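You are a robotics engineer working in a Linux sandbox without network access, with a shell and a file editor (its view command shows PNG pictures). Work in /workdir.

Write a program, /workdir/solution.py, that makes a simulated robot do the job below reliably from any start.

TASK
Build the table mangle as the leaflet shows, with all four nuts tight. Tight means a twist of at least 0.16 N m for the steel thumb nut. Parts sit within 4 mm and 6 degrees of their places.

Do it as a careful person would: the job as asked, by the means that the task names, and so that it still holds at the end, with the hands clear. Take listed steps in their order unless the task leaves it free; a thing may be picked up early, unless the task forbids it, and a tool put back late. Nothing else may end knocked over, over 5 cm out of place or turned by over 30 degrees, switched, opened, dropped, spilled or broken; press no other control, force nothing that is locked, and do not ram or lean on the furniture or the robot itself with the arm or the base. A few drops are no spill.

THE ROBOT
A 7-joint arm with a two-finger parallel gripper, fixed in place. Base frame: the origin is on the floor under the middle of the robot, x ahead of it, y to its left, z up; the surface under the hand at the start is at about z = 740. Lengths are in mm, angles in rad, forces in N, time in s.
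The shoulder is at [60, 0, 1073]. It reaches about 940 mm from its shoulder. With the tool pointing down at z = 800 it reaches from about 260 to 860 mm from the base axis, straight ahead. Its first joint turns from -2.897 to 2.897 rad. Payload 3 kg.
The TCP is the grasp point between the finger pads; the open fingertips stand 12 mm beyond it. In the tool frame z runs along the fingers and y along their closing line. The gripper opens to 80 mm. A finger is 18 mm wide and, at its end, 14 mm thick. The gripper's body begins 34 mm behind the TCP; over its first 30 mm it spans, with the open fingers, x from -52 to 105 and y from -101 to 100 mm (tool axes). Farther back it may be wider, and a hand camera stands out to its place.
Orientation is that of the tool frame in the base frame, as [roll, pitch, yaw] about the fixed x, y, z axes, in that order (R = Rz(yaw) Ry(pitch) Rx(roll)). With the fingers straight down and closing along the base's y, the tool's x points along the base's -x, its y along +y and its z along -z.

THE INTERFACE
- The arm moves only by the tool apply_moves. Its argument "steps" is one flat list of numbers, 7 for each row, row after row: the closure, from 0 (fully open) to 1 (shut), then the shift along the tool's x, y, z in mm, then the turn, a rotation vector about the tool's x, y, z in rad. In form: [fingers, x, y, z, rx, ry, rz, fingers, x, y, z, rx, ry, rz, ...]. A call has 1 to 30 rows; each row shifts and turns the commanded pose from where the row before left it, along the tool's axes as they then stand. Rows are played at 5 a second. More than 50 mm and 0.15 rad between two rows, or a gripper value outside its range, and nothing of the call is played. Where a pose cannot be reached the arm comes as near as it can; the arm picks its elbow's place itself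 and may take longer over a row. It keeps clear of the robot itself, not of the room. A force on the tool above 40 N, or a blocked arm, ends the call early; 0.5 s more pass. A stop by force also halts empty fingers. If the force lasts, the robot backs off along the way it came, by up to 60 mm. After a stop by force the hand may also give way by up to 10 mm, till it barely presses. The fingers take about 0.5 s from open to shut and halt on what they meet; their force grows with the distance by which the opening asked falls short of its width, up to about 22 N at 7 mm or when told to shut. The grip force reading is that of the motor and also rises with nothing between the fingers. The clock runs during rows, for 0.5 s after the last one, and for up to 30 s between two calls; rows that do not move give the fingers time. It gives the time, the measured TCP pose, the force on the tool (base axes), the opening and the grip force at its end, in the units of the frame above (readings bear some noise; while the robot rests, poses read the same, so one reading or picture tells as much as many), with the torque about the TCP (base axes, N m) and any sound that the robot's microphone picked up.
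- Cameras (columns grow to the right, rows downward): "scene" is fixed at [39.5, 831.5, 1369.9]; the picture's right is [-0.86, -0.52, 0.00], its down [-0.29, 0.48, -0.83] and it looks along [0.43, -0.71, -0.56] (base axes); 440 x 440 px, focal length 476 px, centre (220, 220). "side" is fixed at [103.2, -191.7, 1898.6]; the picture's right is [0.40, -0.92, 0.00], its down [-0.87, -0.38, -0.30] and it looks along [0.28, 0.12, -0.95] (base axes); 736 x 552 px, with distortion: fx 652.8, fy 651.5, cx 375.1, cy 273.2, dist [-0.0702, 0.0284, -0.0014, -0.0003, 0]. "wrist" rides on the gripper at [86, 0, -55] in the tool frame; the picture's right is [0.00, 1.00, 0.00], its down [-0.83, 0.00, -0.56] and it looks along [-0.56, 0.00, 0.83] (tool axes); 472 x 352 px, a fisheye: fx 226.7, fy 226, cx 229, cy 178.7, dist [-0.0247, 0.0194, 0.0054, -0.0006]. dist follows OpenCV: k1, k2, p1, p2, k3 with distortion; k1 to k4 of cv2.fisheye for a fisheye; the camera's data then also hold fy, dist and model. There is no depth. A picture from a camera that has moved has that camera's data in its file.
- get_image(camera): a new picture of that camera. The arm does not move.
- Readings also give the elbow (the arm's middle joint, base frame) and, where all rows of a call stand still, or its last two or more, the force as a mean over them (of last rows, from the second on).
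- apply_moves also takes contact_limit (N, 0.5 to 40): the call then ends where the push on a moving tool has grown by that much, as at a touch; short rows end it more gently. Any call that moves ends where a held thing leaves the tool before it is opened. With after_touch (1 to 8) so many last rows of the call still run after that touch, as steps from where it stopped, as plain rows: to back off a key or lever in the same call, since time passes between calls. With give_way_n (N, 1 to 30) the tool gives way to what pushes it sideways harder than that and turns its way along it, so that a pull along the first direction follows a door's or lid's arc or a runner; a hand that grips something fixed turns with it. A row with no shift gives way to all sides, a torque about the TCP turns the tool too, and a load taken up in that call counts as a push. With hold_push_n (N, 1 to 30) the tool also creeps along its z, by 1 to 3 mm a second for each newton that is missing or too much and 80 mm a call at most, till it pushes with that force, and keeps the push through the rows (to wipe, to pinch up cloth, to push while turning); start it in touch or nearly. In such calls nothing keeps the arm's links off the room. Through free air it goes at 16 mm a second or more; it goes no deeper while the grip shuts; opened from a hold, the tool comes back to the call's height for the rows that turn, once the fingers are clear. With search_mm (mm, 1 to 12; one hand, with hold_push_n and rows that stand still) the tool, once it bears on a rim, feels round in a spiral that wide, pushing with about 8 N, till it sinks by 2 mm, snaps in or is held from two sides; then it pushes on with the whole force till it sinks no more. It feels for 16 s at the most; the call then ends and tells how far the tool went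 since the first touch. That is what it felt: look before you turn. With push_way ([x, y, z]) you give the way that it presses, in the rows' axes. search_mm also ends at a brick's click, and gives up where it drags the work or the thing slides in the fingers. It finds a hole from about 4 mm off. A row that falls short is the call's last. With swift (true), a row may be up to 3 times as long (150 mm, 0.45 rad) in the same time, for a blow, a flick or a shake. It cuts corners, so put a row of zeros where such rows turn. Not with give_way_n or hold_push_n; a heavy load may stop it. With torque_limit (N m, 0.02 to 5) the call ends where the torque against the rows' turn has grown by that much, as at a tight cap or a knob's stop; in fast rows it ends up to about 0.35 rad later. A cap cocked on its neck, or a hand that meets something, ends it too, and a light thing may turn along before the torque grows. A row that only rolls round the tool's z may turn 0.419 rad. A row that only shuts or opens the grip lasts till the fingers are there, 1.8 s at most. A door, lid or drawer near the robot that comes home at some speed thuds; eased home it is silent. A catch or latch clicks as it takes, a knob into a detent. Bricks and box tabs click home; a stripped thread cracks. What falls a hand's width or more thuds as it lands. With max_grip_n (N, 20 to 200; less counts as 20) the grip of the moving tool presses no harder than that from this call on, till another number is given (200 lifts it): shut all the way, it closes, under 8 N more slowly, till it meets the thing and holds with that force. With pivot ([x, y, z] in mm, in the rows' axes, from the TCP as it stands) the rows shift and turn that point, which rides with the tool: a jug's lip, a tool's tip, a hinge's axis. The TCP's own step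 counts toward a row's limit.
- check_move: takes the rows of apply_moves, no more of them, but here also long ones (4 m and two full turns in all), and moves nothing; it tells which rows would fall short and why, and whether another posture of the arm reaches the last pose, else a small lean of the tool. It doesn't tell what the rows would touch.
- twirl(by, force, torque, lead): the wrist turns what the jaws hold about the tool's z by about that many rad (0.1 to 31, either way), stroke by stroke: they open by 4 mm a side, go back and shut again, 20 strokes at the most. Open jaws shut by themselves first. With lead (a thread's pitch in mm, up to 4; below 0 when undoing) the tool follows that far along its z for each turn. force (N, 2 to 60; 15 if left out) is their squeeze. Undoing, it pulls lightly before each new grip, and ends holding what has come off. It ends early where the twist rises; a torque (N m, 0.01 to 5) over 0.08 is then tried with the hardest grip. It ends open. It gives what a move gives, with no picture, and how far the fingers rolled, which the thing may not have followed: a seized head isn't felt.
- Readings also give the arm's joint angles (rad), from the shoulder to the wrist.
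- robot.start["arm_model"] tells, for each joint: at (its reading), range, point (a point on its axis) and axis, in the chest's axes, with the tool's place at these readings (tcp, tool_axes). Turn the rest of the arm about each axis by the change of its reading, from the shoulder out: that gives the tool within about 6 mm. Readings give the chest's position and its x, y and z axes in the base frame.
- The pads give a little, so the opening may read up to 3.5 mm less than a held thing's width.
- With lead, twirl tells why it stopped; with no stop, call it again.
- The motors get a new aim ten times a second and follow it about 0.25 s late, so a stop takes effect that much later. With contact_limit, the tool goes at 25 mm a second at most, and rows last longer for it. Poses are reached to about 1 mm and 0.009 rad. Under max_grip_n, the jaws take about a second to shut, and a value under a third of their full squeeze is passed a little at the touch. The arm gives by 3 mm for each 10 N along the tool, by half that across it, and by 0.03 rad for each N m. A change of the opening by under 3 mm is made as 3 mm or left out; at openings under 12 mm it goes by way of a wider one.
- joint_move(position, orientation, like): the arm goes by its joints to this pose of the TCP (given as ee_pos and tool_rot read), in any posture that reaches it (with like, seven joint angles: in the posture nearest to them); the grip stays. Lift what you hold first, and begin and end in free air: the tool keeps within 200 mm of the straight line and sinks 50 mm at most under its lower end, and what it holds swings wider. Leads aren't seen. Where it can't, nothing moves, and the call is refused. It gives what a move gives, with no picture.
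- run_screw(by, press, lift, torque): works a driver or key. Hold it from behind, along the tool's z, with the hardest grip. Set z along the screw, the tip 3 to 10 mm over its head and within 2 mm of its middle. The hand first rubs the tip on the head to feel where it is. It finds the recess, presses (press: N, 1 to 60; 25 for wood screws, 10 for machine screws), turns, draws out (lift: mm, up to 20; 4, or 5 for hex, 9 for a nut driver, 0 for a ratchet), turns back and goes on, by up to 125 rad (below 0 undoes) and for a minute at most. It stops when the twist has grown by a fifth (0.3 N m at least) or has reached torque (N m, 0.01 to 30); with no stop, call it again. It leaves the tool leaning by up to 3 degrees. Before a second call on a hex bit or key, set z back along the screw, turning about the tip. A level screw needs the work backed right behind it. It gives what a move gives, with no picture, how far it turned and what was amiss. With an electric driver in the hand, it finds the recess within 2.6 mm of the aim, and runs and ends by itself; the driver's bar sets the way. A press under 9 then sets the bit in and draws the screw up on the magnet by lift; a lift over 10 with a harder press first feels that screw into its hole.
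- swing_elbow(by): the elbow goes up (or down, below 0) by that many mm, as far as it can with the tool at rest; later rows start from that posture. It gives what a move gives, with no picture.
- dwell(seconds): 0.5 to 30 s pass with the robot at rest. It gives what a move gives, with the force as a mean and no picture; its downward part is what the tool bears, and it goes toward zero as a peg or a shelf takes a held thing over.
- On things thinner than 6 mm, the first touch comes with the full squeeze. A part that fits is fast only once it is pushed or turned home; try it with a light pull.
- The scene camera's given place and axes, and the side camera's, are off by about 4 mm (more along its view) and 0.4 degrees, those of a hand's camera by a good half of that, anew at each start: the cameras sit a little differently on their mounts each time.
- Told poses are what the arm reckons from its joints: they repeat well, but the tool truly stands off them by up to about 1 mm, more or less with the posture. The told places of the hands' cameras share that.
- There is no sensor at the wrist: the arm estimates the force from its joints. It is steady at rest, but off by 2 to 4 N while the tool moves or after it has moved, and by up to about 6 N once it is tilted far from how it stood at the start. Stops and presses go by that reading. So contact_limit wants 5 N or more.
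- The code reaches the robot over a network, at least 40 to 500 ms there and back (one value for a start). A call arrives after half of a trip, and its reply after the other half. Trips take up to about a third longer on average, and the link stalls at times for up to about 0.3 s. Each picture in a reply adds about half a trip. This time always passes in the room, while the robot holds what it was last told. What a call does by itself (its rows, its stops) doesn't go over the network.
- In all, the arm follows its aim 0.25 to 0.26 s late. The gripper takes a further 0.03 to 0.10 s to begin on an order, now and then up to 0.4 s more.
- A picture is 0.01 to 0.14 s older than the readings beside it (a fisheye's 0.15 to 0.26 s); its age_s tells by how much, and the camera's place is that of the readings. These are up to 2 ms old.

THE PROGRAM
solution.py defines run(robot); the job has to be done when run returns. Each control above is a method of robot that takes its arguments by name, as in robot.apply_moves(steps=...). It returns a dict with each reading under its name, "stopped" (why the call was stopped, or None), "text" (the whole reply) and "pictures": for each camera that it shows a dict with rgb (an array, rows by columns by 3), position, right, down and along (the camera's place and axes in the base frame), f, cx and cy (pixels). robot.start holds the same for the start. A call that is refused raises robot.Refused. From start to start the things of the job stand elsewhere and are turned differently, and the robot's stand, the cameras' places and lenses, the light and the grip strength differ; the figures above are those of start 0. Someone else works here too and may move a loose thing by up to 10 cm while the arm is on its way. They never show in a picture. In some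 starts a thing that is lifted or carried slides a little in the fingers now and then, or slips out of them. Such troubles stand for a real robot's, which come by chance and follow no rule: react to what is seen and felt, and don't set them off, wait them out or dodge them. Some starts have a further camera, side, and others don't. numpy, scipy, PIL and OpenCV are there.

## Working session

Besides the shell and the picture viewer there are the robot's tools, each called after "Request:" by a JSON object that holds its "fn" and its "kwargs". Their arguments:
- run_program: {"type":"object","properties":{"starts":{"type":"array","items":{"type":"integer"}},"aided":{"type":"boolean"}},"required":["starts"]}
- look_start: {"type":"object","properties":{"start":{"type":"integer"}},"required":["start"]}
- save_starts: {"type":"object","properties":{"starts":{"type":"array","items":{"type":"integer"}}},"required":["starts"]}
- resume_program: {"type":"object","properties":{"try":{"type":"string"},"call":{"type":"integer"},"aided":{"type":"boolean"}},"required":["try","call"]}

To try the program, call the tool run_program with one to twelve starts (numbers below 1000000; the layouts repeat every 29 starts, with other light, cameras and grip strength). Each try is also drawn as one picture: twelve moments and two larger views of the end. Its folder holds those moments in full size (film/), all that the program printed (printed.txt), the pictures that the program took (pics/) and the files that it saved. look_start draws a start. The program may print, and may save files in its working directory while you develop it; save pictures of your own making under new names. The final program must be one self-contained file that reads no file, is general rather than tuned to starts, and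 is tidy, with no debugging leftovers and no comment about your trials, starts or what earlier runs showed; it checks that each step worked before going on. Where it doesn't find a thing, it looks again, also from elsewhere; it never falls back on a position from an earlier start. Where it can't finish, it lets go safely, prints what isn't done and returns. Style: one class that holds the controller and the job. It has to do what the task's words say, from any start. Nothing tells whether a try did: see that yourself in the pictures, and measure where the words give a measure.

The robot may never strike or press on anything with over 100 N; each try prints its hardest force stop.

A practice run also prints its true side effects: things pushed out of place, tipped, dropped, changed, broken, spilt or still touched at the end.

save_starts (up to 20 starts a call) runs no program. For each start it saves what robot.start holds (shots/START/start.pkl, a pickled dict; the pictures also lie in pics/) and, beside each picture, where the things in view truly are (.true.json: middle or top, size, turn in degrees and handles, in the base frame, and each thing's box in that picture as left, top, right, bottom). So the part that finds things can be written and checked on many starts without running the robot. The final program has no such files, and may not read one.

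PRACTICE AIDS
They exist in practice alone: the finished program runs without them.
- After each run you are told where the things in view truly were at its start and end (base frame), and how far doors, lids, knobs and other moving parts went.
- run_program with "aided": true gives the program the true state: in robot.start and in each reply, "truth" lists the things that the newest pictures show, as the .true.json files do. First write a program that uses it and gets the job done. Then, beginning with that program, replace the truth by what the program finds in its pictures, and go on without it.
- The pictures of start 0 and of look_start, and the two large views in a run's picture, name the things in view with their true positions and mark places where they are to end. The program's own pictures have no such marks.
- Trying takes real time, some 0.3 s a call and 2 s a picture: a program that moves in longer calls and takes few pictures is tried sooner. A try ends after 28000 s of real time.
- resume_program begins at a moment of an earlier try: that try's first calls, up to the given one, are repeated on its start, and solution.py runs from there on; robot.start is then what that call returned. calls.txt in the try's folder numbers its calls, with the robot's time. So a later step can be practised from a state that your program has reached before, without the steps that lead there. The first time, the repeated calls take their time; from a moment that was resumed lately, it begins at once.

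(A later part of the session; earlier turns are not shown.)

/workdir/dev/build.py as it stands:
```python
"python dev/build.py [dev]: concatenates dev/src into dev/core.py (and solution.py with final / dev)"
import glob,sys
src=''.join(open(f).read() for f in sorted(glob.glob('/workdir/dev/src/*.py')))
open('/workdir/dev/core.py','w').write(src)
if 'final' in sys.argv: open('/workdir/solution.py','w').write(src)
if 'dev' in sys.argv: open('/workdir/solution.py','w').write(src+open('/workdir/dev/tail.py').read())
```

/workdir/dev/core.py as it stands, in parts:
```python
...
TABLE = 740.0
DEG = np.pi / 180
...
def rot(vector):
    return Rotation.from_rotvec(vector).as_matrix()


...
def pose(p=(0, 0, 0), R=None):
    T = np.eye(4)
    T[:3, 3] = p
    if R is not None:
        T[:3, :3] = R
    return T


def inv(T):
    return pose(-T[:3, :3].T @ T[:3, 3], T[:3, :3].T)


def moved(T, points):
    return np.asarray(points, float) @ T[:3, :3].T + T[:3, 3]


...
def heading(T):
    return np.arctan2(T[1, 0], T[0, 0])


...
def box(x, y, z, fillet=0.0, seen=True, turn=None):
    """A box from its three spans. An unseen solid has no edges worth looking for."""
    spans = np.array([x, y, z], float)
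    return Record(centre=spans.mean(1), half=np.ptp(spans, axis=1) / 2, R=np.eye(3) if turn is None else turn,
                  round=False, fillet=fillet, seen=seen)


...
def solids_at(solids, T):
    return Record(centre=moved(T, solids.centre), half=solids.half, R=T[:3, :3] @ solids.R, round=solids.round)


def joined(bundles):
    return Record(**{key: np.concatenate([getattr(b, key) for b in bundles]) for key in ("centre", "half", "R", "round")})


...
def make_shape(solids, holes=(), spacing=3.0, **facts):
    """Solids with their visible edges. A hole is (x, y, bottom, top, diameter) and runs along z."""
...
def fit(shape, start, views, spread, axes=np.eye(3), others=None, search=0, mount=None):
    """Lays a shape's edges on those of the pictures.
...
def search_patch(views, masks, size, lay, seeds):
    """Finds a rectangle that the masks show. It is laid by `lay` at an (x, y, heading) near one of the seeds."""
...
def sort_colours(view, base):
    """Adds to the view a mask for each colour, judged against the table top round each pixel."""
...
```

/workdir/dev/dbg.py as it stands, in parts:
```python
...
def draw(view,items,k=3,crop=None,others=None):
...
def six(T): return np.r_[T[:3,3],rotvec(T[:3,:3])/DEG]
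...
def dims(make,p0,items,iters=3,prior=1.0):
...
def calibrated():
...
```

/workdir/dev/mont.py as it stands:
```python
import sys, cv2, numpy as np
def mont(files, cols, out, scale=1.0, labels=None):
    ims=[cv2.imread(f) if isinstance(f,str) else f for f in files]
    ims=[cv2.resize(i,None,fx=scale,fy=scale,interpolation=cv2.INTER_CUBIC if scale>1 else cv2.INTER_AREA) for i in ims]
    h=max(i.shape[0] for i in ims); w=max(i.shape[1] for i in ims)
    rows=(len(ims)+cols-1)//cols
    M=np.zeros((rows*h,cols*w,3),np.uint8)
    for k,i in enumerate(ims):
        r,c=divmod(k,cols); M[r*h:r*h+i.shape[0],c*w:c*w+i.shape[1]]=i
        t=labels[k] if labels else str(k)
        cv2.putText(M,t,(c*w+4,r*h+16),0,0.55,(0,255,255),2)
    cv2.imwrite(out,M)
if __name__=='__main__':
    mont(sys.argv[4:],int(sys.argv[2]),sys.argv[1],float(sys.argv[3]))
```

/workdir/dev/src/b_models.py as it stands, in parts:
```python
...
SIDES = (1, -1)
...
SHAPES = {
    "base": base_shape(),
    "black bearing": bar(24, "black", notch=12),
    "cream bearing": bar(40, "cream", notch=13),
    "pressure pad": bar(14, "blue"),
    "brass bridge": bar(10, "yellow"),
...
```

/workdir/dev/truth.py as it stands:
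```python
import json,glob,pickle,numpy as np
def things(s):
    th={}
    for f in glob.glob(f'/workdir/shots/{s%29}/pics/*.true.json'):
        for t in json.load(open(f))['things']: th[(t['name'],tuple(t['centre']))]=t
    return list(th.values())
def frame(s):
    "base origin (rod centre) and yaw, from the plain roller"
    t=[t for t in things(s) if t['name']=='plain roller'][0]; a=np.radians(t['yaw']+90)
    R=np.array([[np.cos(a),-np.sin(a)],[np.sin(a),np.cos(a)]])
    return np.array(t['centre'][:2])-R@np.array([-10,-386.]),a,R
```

View /workdir/view/a.png

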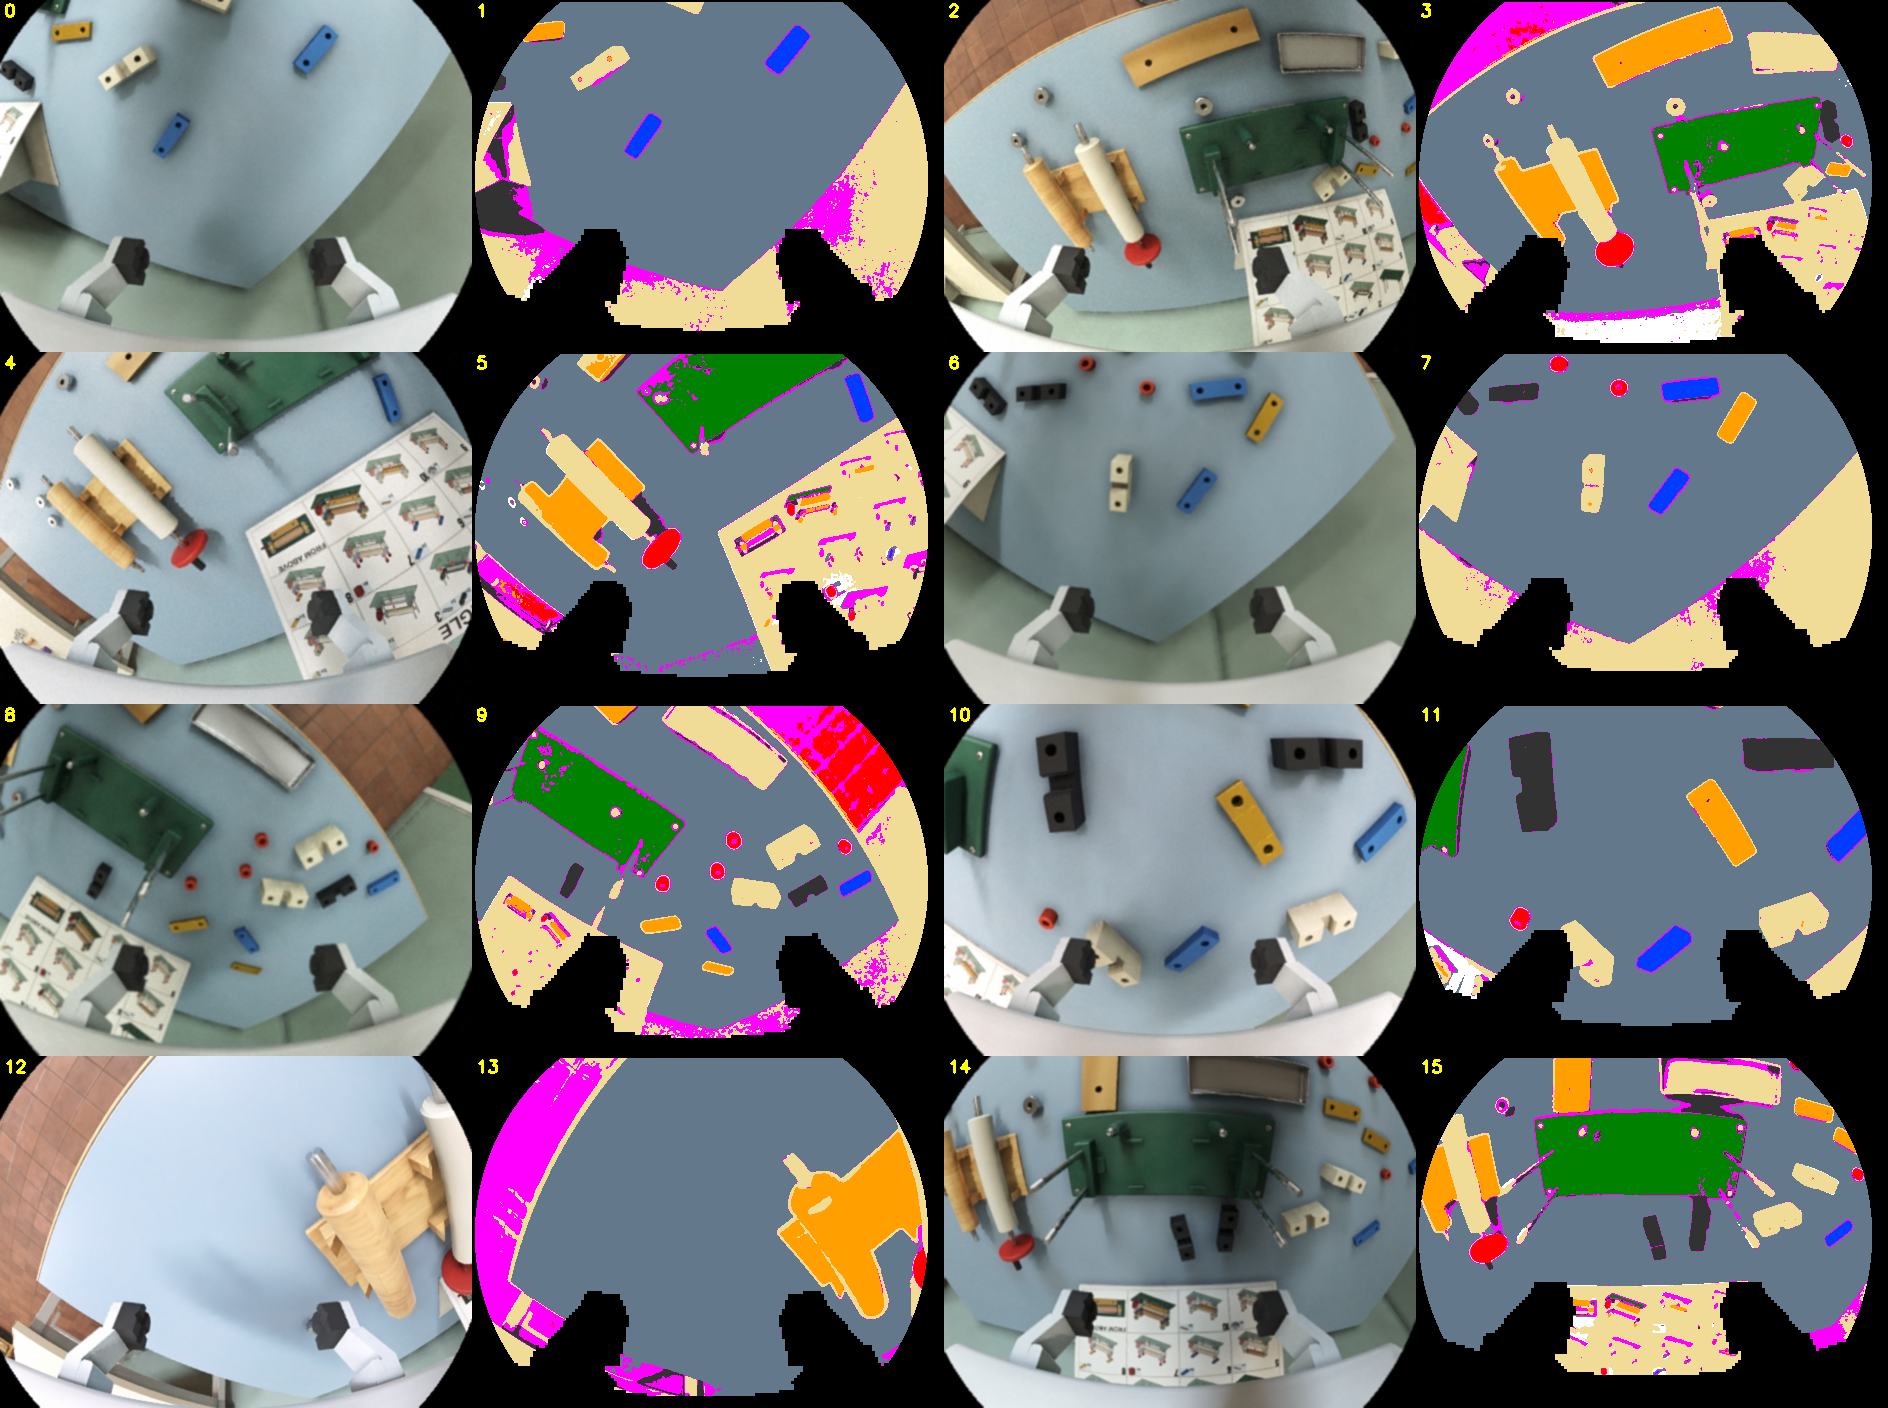

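```bash
cd /workdir; cat > dev/t6.py <<'EOF'
from dbg import *
D=calibrated(); ims=[]
def leaf(p):
    w,h,lean=p; R=rot(Y*lean*DEG); b=box((-1,1),(-w/2,w/2),(0,h),turn=R); b.centre=R@b.centre; return make_shape([b],spacing=10.03)
def rack(p):
    l,y0,y1,t,px,pw,py,pd,ph=p
    s=[box((-l,l),(y0,y1),(0,t))]
    for x in SIDES:
        for c in (0,-110):
            for k in SIDES: s.append(box((x*px-pw,x*px+pw),(c+k*py-pd,c+k*py+pd),(0,ph)))
    return make_shape(s,spacing=3.03)
items=[];ritems=[]
for k,(s,V,B,log) in enumerate(D):
    vs=[sort_colours(v,B) for v in V[:1]+V[16:22]]
    g=np.random.default_rng(0); P=moved(B,g.uniform((80,-400,0),(400,400,0),(1500,3))); seeds=np.c_[P[:,:2],heading(B)+g.uniform(-.6,.6,1500)]
    lay=pose((0,0,TABLE),rot(Y*-65*DEG))@pose((148.5,0,0))
    T,m=search_patch(vs,[v.colours['paper'] for v in vs],(297,420),lay,seeds)
    r=fit(leaf((420,297,25)),T,vs,(10,10,0,0,0,.03),search=12)
    print(s,six(inv(B)@T),m,six(inv(B)@r.pose),r.score); items.append([vs,r.pose,np.array((2,2,0,0,0,.01)),None])
    C=B@pose((-10,-276,0)); near=[v for v in V if np.linalg.norm(v.pose[:3,3]-moved(C,(0,-55,0)))<260]
    oth=joined([solids_at(SHAPES['crank roller'].solids,C@pose((0,0,44))),solids_at(SHAPES['plain roller'].solids,C@pose((0,-110,44)))])
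    ritems.append([near,C,np.array((.3,.3,0,0,0,.001)),oth])
p=dims(leaf,np.array((420,297,25.)),items,3,3)
q=dims(rack,np.array((60,-145,35,6,50,5,24,4,40.)),ritems,4,3)
mont([draw(items[2][0][1],[(leaf(p),items[2][1])],2),draw(items[0][0][0],[(leaf(p),items[0][1])],2)]+[draw(i[0][j],[(rack(q),i[1])],2,others=i[3]) for i,j in ((ritems[7],0),(ritems[7],2))],2,'view/a.png')
EOF
python dev/t6.py
```

```text
200 [269.07 -63.15   0.52   0.     0.    16.95] 2.1379726080246915 [276.77 -67.8    0.52   0.     0.    17.13] 0.7788992103921981
209 [161.41 126.43   0.48   0.     0.    -5.6 ] 2.458551025390625 [167.33 126.62   0.48   0.     0.    -5.86] 0.7242411038448613
213 [179.33  16.01   0.38   0.     0.    -0.09] 2.6816300757137346 [186.05  10.36   0.38   0.     0.    -0.36] 0.7619336267629282
214 [215.37   0.8   -0.04   0.     0.    -5.65] 2.415477762104553 [220.16  -4.34  -0.04   0.     0.    -5.5 ] 0.7819283828655579
216 [239.6   96.11   0.85   0.     0.     1.75] 2.366114637586805 [245.48  96.45   0.85   0.     0.     1.18] 0.7641233741611397
223 [257.3   58.79   0.08   0.     0.    -9.48] 2.263891300154321 [263.93  57.55   0.08   0.     0.    -9.76] 0.778328579782663
225 [191.79 -91.89  -0.07   0.     0.    -0.38] 2.680451871141975 [196.33 -93.14  -0.07   0.     0.    -1.43] 0.7147203813828664
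201 [245.73  23.16   0.1    0.     0.     3.13] 2.3641131365740744 [252.34  23.02   0.1    0.     0.     2.13] 0.8010519415961618
[421.41 297.01  26.41] score 0.763
[422.11 297.01  27.22] score 0.809
[422.48 297.01  27.71] score 0.833
[  59.88 -144.67   35.15    6.21   50.01    4.99   23.93    4.02   39.73] score 0.186
[  59.79 -144.37   35.2     6.37   50.05    4.99   23.86    4.01   39.46] score 0.193
[  59.72 -144.13   35.24    6.45   50.09    5.     23.8     3.99   39.19] score 0.199
[  59.72 -143.97   35.26    6.45   50.15    5.02   23.73    3.99   38.88] score 0.202
```

View /workdir/view/a.png

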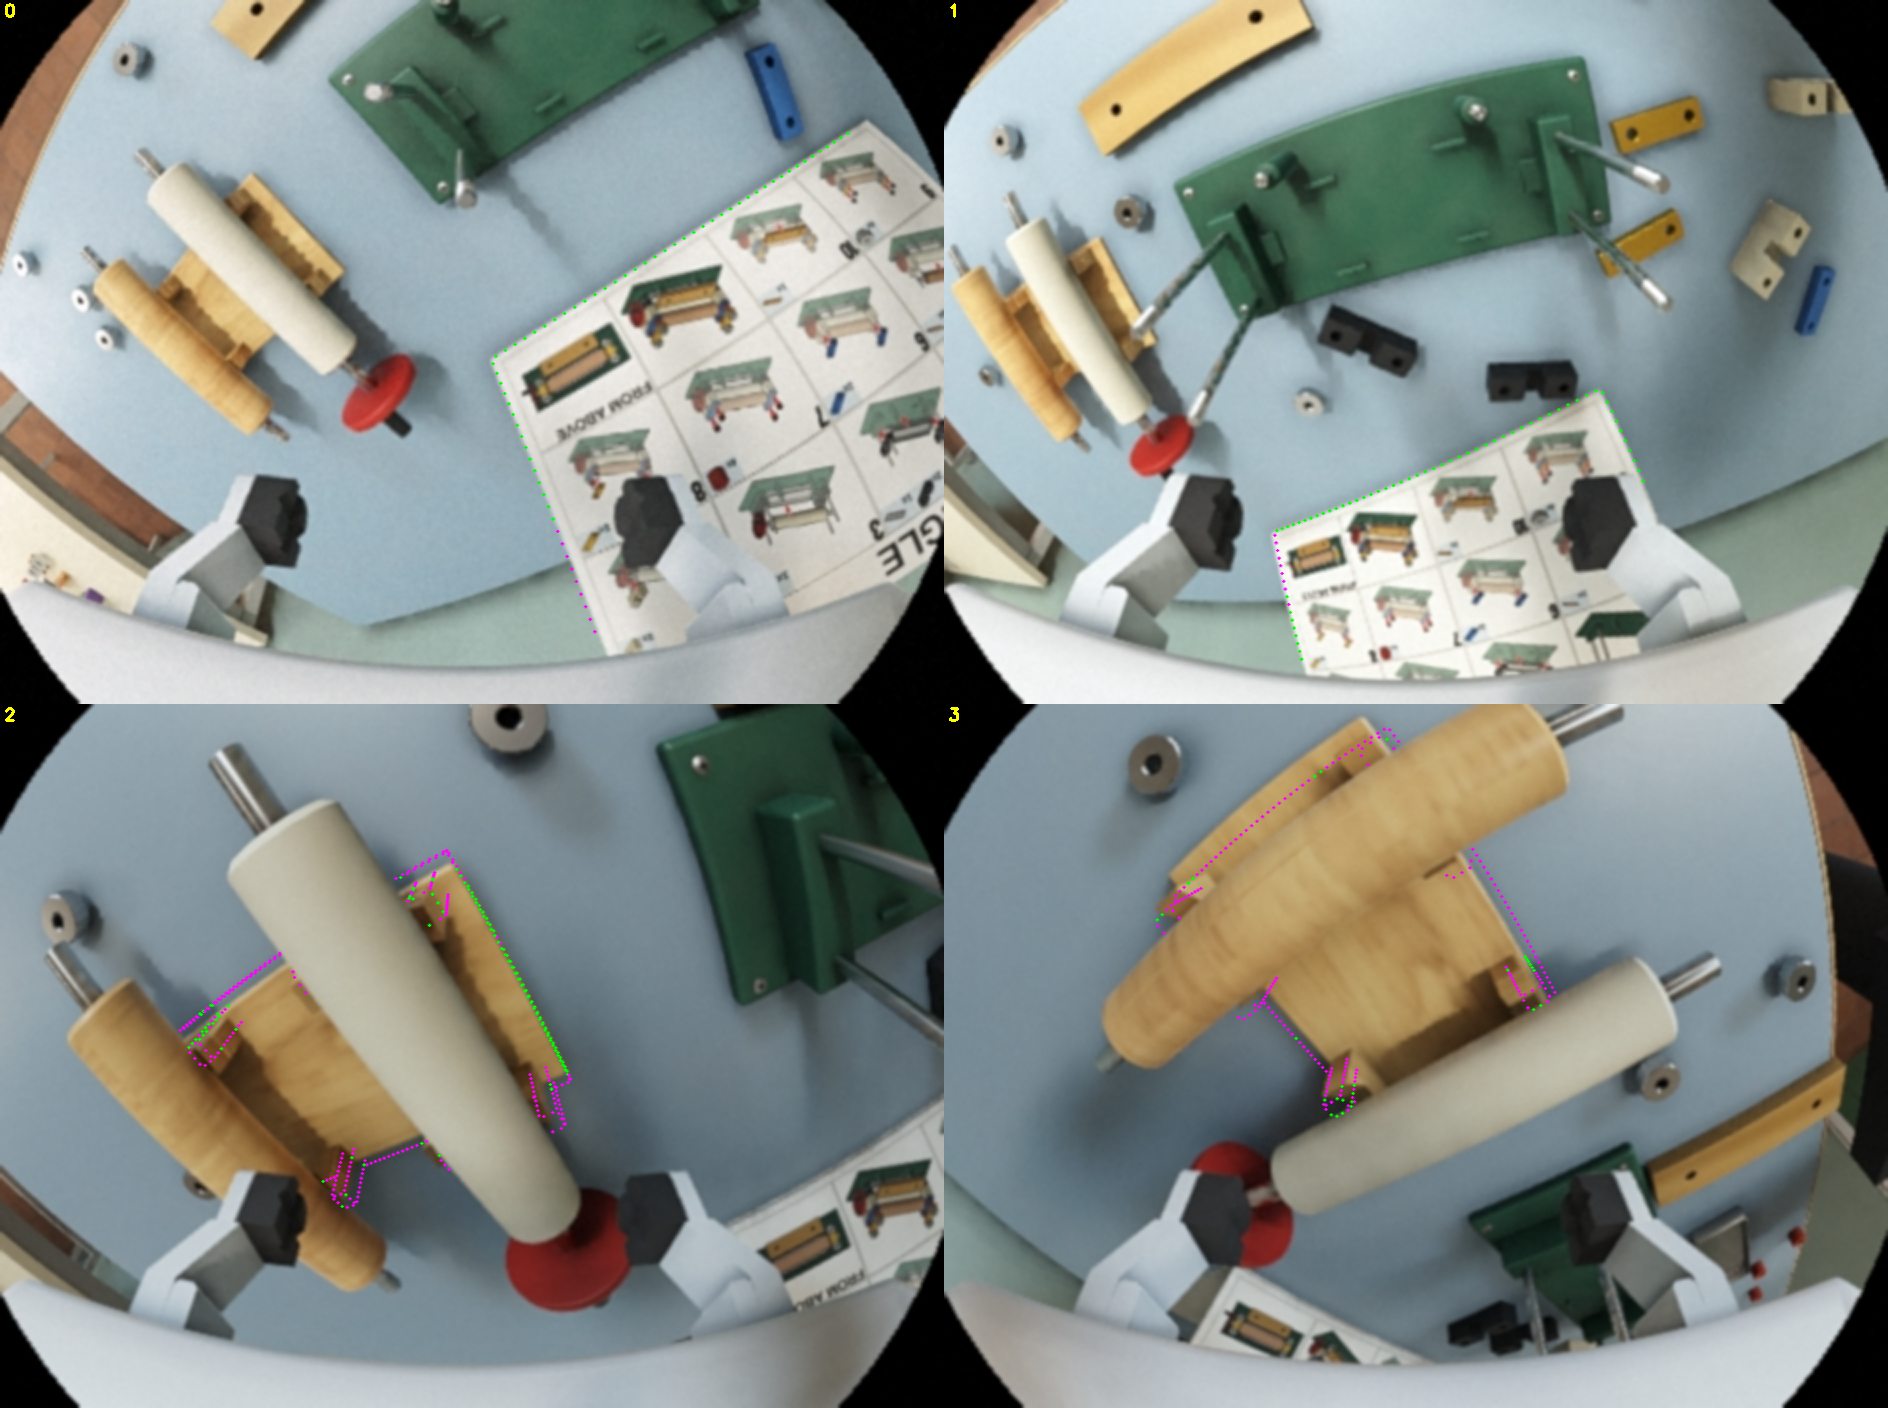

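```bash
cd /workdir; sed -i 's/(420,297,25/(420,297,30/g; s/-65\*DEG/-60*DEG/; s/(60,-145,35,6,50,5,24,4,40.)/(56,-160,36,6,46,6,25,4,42.)/; s/items,3,3)/items,6,3)/; s/ritems,4,3/ritems,8,3/' dev/t6.py; sed -i 's/^mont.*/vv=[make_view(D[i][3][-1][2]["pictures"]["scene"]) for i in (2,7)]\nmont([draw(vv[0],[(leaf(p),items[2][1])],2),draw(vv[1],[(leaf(p),items[7][1])],2)]+[draw(i[0][j],[(rack(q),i[1])],2,others=i[3]) for i,j in ((ritems[7],0),(ritems[7],2))],2,"view\/a.png",0.7)/' dev/t6.py; python dev/t6.py | tail -14
```

```text
[420.03 297.    29.72] score 0.714
[420.28 297.01  29.45] score 0.719
[420.98 297.01  29.1 ] score 0.732
[422.02 296.49  28.71] score 0.773
[422.55 297.01  28.51] score 0.832
[422.78 297.01  28.44] score 0.847
[  55.9  -160.05   35.95    5.76   46.05    6.01   24.97    4.09   41.77] score 0.302
[  55.84 -159.99   35.99    5.54   46.1     6.04   24.96    4.2    41.51] score 0.318
[  55.76 -159.93   36.08    5.32   46.15    6.09   24.96    4.33   41.24] score 0.331
[  55.65 -159.78   36.21    5.1    46.18    6.17   24.92    4.46   40.96] score 0.347
[  55.5  -159.54   36.3     4.99   46.16    6.27   24.89    4.58   40.73] score 0.370
[  55.41 -159.46   36.36    4.89   46.11    6.34   24.84    4.71   40.54] score 0.386
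[  55.31 -158.27   36.4     5.01   46.02    6.4    24.79    4.82   40.35] score 0.396
[  55.22 -157.93   36.46    5.18   45.91    6.45   24.72    4.92   40.16] score 0.409
```

View /workdir/view/a.png

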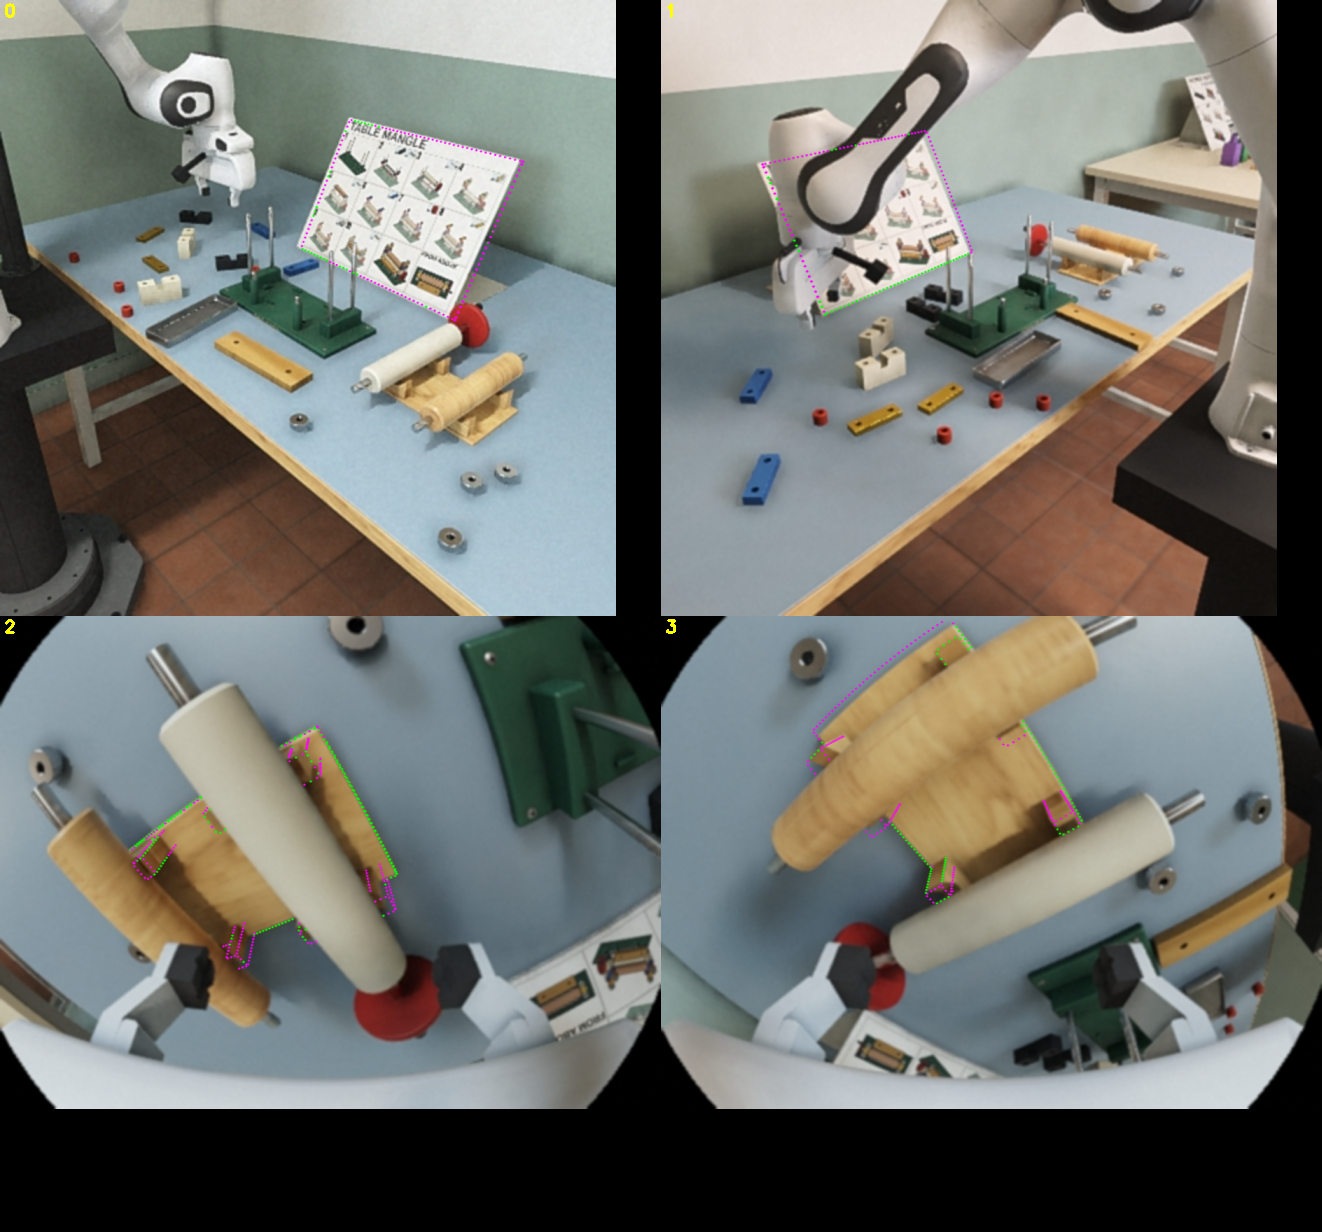

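```bash
cd /workdir; ls; ls dev dev/src; cat dev/build.py; cat dev/tail.py; cat dev/src/a_geometry.py
```

```text
__pycache__
dev
pics
runs
shots
solution.py
start0
view
dev:
__pycache__
build.py
colstat.py
core.py
dbg.py
exp_full.py
last.py
leaf.py
lib.py
mont.py
src
t1.py
t2.py
t3.py
t4.py
t5.py
t6.py
tab.py
tail.py
truth.py

dev/src:
a_geometry.py
b_models.py
c_vision.py
d_detect.py
e_arm.py
f_job.py
"python dev/build.py [dev]: concatenates dev/src into dev/core.py (and solution.py with final / dev)"
import glob,sys
src=''.join(open(f).read() for f in sorted(glob.glob('/workdir/dev/src/*.py')))
open('/workdir/dev/core.py','w').write(src)
if 'final' in sys.argv: open('/workdir/solution.py','w').write(src)
if 'dev' in sys.argv: open('/workdir/solution.py','w').write(src+open('/workdir/dev/tail.py').read())


# ---- dev recorder
import pickle, traceback
class Recorder:
    def __init__(s, robot):
        s.robot=robot; s.start=robot.start; s.Refused=robot.Refused; s.log=[('start',{},robot.start)]
    def __getattr__(s, name):
        def call(**kw):
            r=getattr(s.robot,name)(**kw); s.log.append((name,kw,r)); return r
        return call
def run(robot):
    rec=Recorder(robot)
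    import contextlib
    try:
        with open('log.txt','w') as f, contextlib.redirect_stdout(f): MangleBuilder(rec).run()
    finally: pickle.dump(rec.log,open('rec.pkl','wb'))
"""Builds the table mangle of the leaflet. Lengths are in mm, angles in rad, poses are 4x4 matrices."""
import itertools
from functools import lru_cache
from types import SimpleNamespace as Record

import cv2
import numpy as np
from scipy.sparse import csgraph, csr_matrix
from scipy.spatial.transform import Rotation

TABLE = 740.0
DEG = np.pi / 180
X, Y, Z = np.eye(3)


# ---------------------------------------------------------------- poses

def unit(v):
    v = np.asarray(v, float)
    return v / (np.linalg.norm(v, axis=-1, keepdims=True) + 1e-12)


def wrap(angle):
    return (angle + np.pi) % (2 * np.pi) - np.pi


def rot(vector):
    return Rotation.from_rotvec(vector).as_matrix()


def rotvec(R):
    return Rotation.from_matrix(R).as_rotvec()


def pose(p=(0, 0, 0), R=None):
    T = np.eye(4)
    T[:3, 3] = p
    if R is not None:
        T[:3, :3] = R
    return T


def inv(T):
    return pose(-T[:3, :3].T @ T[:3, 3], T[:3, :3].T)


def moved(T, points):
    return np.asarray(points, float) @ T[:3, :3].T + T[:3, 3]


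def shifted(T, by):
    return pose(T[:3, 3] + by, T[:3, :3])


def nudged(T, step):
    """T shifted and turned in its own axes."""
    return T @ pose(step[:3], rot(step[3:]))


def heading(T):
    return np.arctan2(T[1, 0], T[0, 0])


def pointing_down(direction):
    """The orientation of a vertical tool whose x, the camera's side, has this heading."""
    return rot(Z * direction) @ np.diag([1.0, -1.0, -1.0])


def gap_between(A, B):
    """Distance and angle between two poses."""
    return np.linalg.norm(A[:3, 3] - B[:3, 3]), np.linalg.norm(rotvec(A[:3, :3].T @ B[:3, :3]))


# ---------------------------------------------------------------- shapes

def box(x, y, z, fillet=0.0, seen=True, turn=None):
    """A box from its three spans. An unseen solid has no edges worth looking for."""
    spans = np.array([x, y, z], float)
    return Record(centre=spans.mean(1), half=np.ptp(spans, axis=1) / 2, R=np.eye(3) if turn is None else turn,
                  round=False, fillet=fillet, seen=seen)


def drum(centre, diameter, length, axis=Z, seen=True):
    R = np.eye(3) if axis[2] else rot(np.cross(Z, axis) * np.pi / 2)
    return Record(centre=np.array(centre, float), half=np.array([diameter, diameter, length]) / 2, R=R,
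                  round=True, fillet=0.0, seen=seen)


def bundle(solids):
    return Record(centre=np.array([s.centre for s in solids]), half=np.array([s.half for s in solids]),
                  R=np.array([s.R for s in solids]), round=np.array([s.round for s in solids]))


def solids_at(solids, T):
    return Record(centre=moved(T, solids.centre), half=solids.half, R=T[:3, :3] @ solids.R, round=solids.round)


def joined(bundles):
    return Record(**{key: np.concatenate([getattr(b, key) for b in bundles]) for key in ("centre", "half", "R", "round")})


def inside(solids, points):
    local = np.abs(np.einsum("psi,sij->psj", points[:, None] - solids.centre, solids.R))
    radius = np.hypot(local[..., 0], local[..., 1])
    return ((local < solids.half).all(2) & (~solids.round | (radius < solids.half[:, 0]))).any(1)


def hidden(solids, eye, points, grow):
    """Which points the solids, grown by a margin, hide from the eye."""
    half = np.maximum(solids.half + grow, 0.1)
    start = np.einsum("si,sij->sj", eye - solids.centre, solids.R)
    ray = np.einsum("pi,sij->psj", points - eye, solids.R) + 1e-9
    low, high = (-half - start) / ray, (half - start) / ray
    enter, leave = np.minimum(low, high).max(2), np.maximum(low, high).min(2)
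    a = (ray[..., :2] ** 2).sum(2)
    middle = -(ray[..., :2] * start[:, :2]).sum(2) / a
    chord = middle ** 2 - ((start[:, :2] ** 2).sum(1) - half[:, 0] ** 2) / a
    chord = np.where(solids.round, np.sign(chord) * np.sqrt(np.abs(chord)), np.inf)
    return (np.maximum(np.maximum(enter, middle - chord), 0) < np.minimum(np.minimum(leave, middle + chord), 1)).any(1)


def ring(count):
    angle = (np.arange(count) + 0.5) * 2 * np.pi / count
    return np.c_[np.cos(angle), np.sin(angle), 0 * angle]


def edge_samples(solid, spacing):
    """Rows of: point, tangent, the normals of the two faces, their widths, and the radius of the rounding."""
    half, rows = solid.half, []

    def along(length):
        count = max(2, int(2 * length / spacing))
        return ((np.arange(count) + 0.5) / count * 2 - 1) * length

    if solid.round:
        for end, out in itertools.product((-1, 1), ring(max(12, int(2 * np.pi * half[0] / spacing)))):
            rows.append((out * half[0] + end * half[2] * Z, np.cross(Z, out), out, end * Z, 2 * half[2], 2 * half[0], 0))
        for side, z in itertools.product((-1, 1), along(half[2])):
            rows.append((z * Z, side * Z, 0 * Z, 0 * Z, 0, 0, half[0]))
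    else:
        core, axes = half - solid.fillet, np.eye(3)
        for i, one, other in itertools.product(range(3), (-1, 1), (-1, 1)):
            j, k = (i + 1) % 3, (i + 2) % 3
            a, b = one * axes[j], other * axes[k]
            rows += [(s * axes[i] + a * core[j] + b * core[k], axes[i], a, b, 2 * half[k], 2 * half[j], solid.fillet)
                     for s in along(core[i])]
    return [np.r_[solid.centre + solid.R @ p, solid.R @ t, solid.R @ a, solid.R @ b, rest] for p, t, a, b, *rest in rows]


def make_shape(solids, holes=(), spacing=3.0, **facts):
    """Solids with their visible edges. A hole is (x, y, bottom, top, diameter) and runs along z."""
    whole = bundle(solids)
    rows = np.array([row for s in solids if s.seen for row in edge_samples(s, spacing)]).reshape(-1, 15)
    point, a, b, radius = rows[:, :3], rows[:, 6:9], rows[:, 9:12], rows[:, 14:]
    corner = point + radius * (a + b)
    buried = np.any([inside(whole, corner + 0.3 * way) for way in (a + b, a - b, b - a)], axis=0)
    rows = list(rows[~buried | ~a.any(1)])
    for (x, y, bottom, top, diameter), out in itertools.product(holes, ring(16)):
        for z, face in ((bottom, -Z), (top, Z)):
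            rows.append(np.r_[(x, y, z) + out * diameter / 2, np.cross(Z, out), face, face, 99, 99, 0])
    corners = np.array(list(itertools.product((-1, 1), repeat=3)))
    rim = np.array([out + end * Z for out in ring(16) for end in (-1, 1)])
    outlines = [s.centre + ((rim if s.round else corners) * s.half) @ s.R.T for s in solids]
    return Record(solids=whole, edges=np.array(rows), outlines=outlines, hull=np.concatenate(outlines), **facts)


def separation(a, b):
    """A lower bound on the distance between boxes, pair by pair; a and b are (centre, half, R)."""
    R = np.swapaxes(a[2], -1, -2) @ b[2]
    t = np.einsum("ni,nij->nj", b[0] - a[0], a[2])
    size, ha, hb = np.abs(R), a[1], b[1]
    faces_a = np.abs(t) - ha - np.einsum("nij,nj->ni", size, hb)
    faces_b = np.abs(np.einsum("ni,nij->nj", t, R)) - hb - np.einsum("nij,ni->nj", size, ha)
    one, two = [1, 2, 0], [2, 0, 1]
    across = (np.abs(t[:, two, None] * R[:, one] - t[:, one, None] * R[:, two])
              - ha[:, one, None] * size[:, two] - ha[:, two, None] * size[:, one]
              - hb[:, None, one] * size[:, :, two] - hb[:, None, two] * size[:, :, one])
    length = np.sqrt(np.maximum(1 - R ** 2, 1e-9))
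    across = np.where(length > 0.05, across / length, -np.inf)
    return np.maximum(np.maximum(faces_a.max(1), faces_b.max(1)), across.max((1, 2)))


def clearance(mover, poses, fixed, enough=30.0):
    """For each pose, how far the mover's solids stay from the fixed ones, counted up to `enough`."""
    poses = np.asarray(poses).reshape(-1, 4, 4)
    centre = np.einsum("pij,sj->psi", poses[:, :3, :3], mover.centre) + poses[:, None, :3, 3]
    R = poses[:, None, :3, :3] @ mover.R
    reach = np.einsum("psij,sj->psi", np.abs(R), mover.half)
    extent = np.einsum("fij,fj->fi", np.abs(fixed.R), fixed.half)
    p, s, f = np.nonzero((np.abs(centre[:, :, None] - fixed.centre) < reach[:, :, None] + extent + enough).all(3))
    least = np.full(len(poses), enough)
    if len(p):
        np.minimum.at(least, p, separation((centre[p, s], mover.half[s], R[p, s]), (fixed.centre[f], fixed.half[f], fixed.R[f])))
    return least
```

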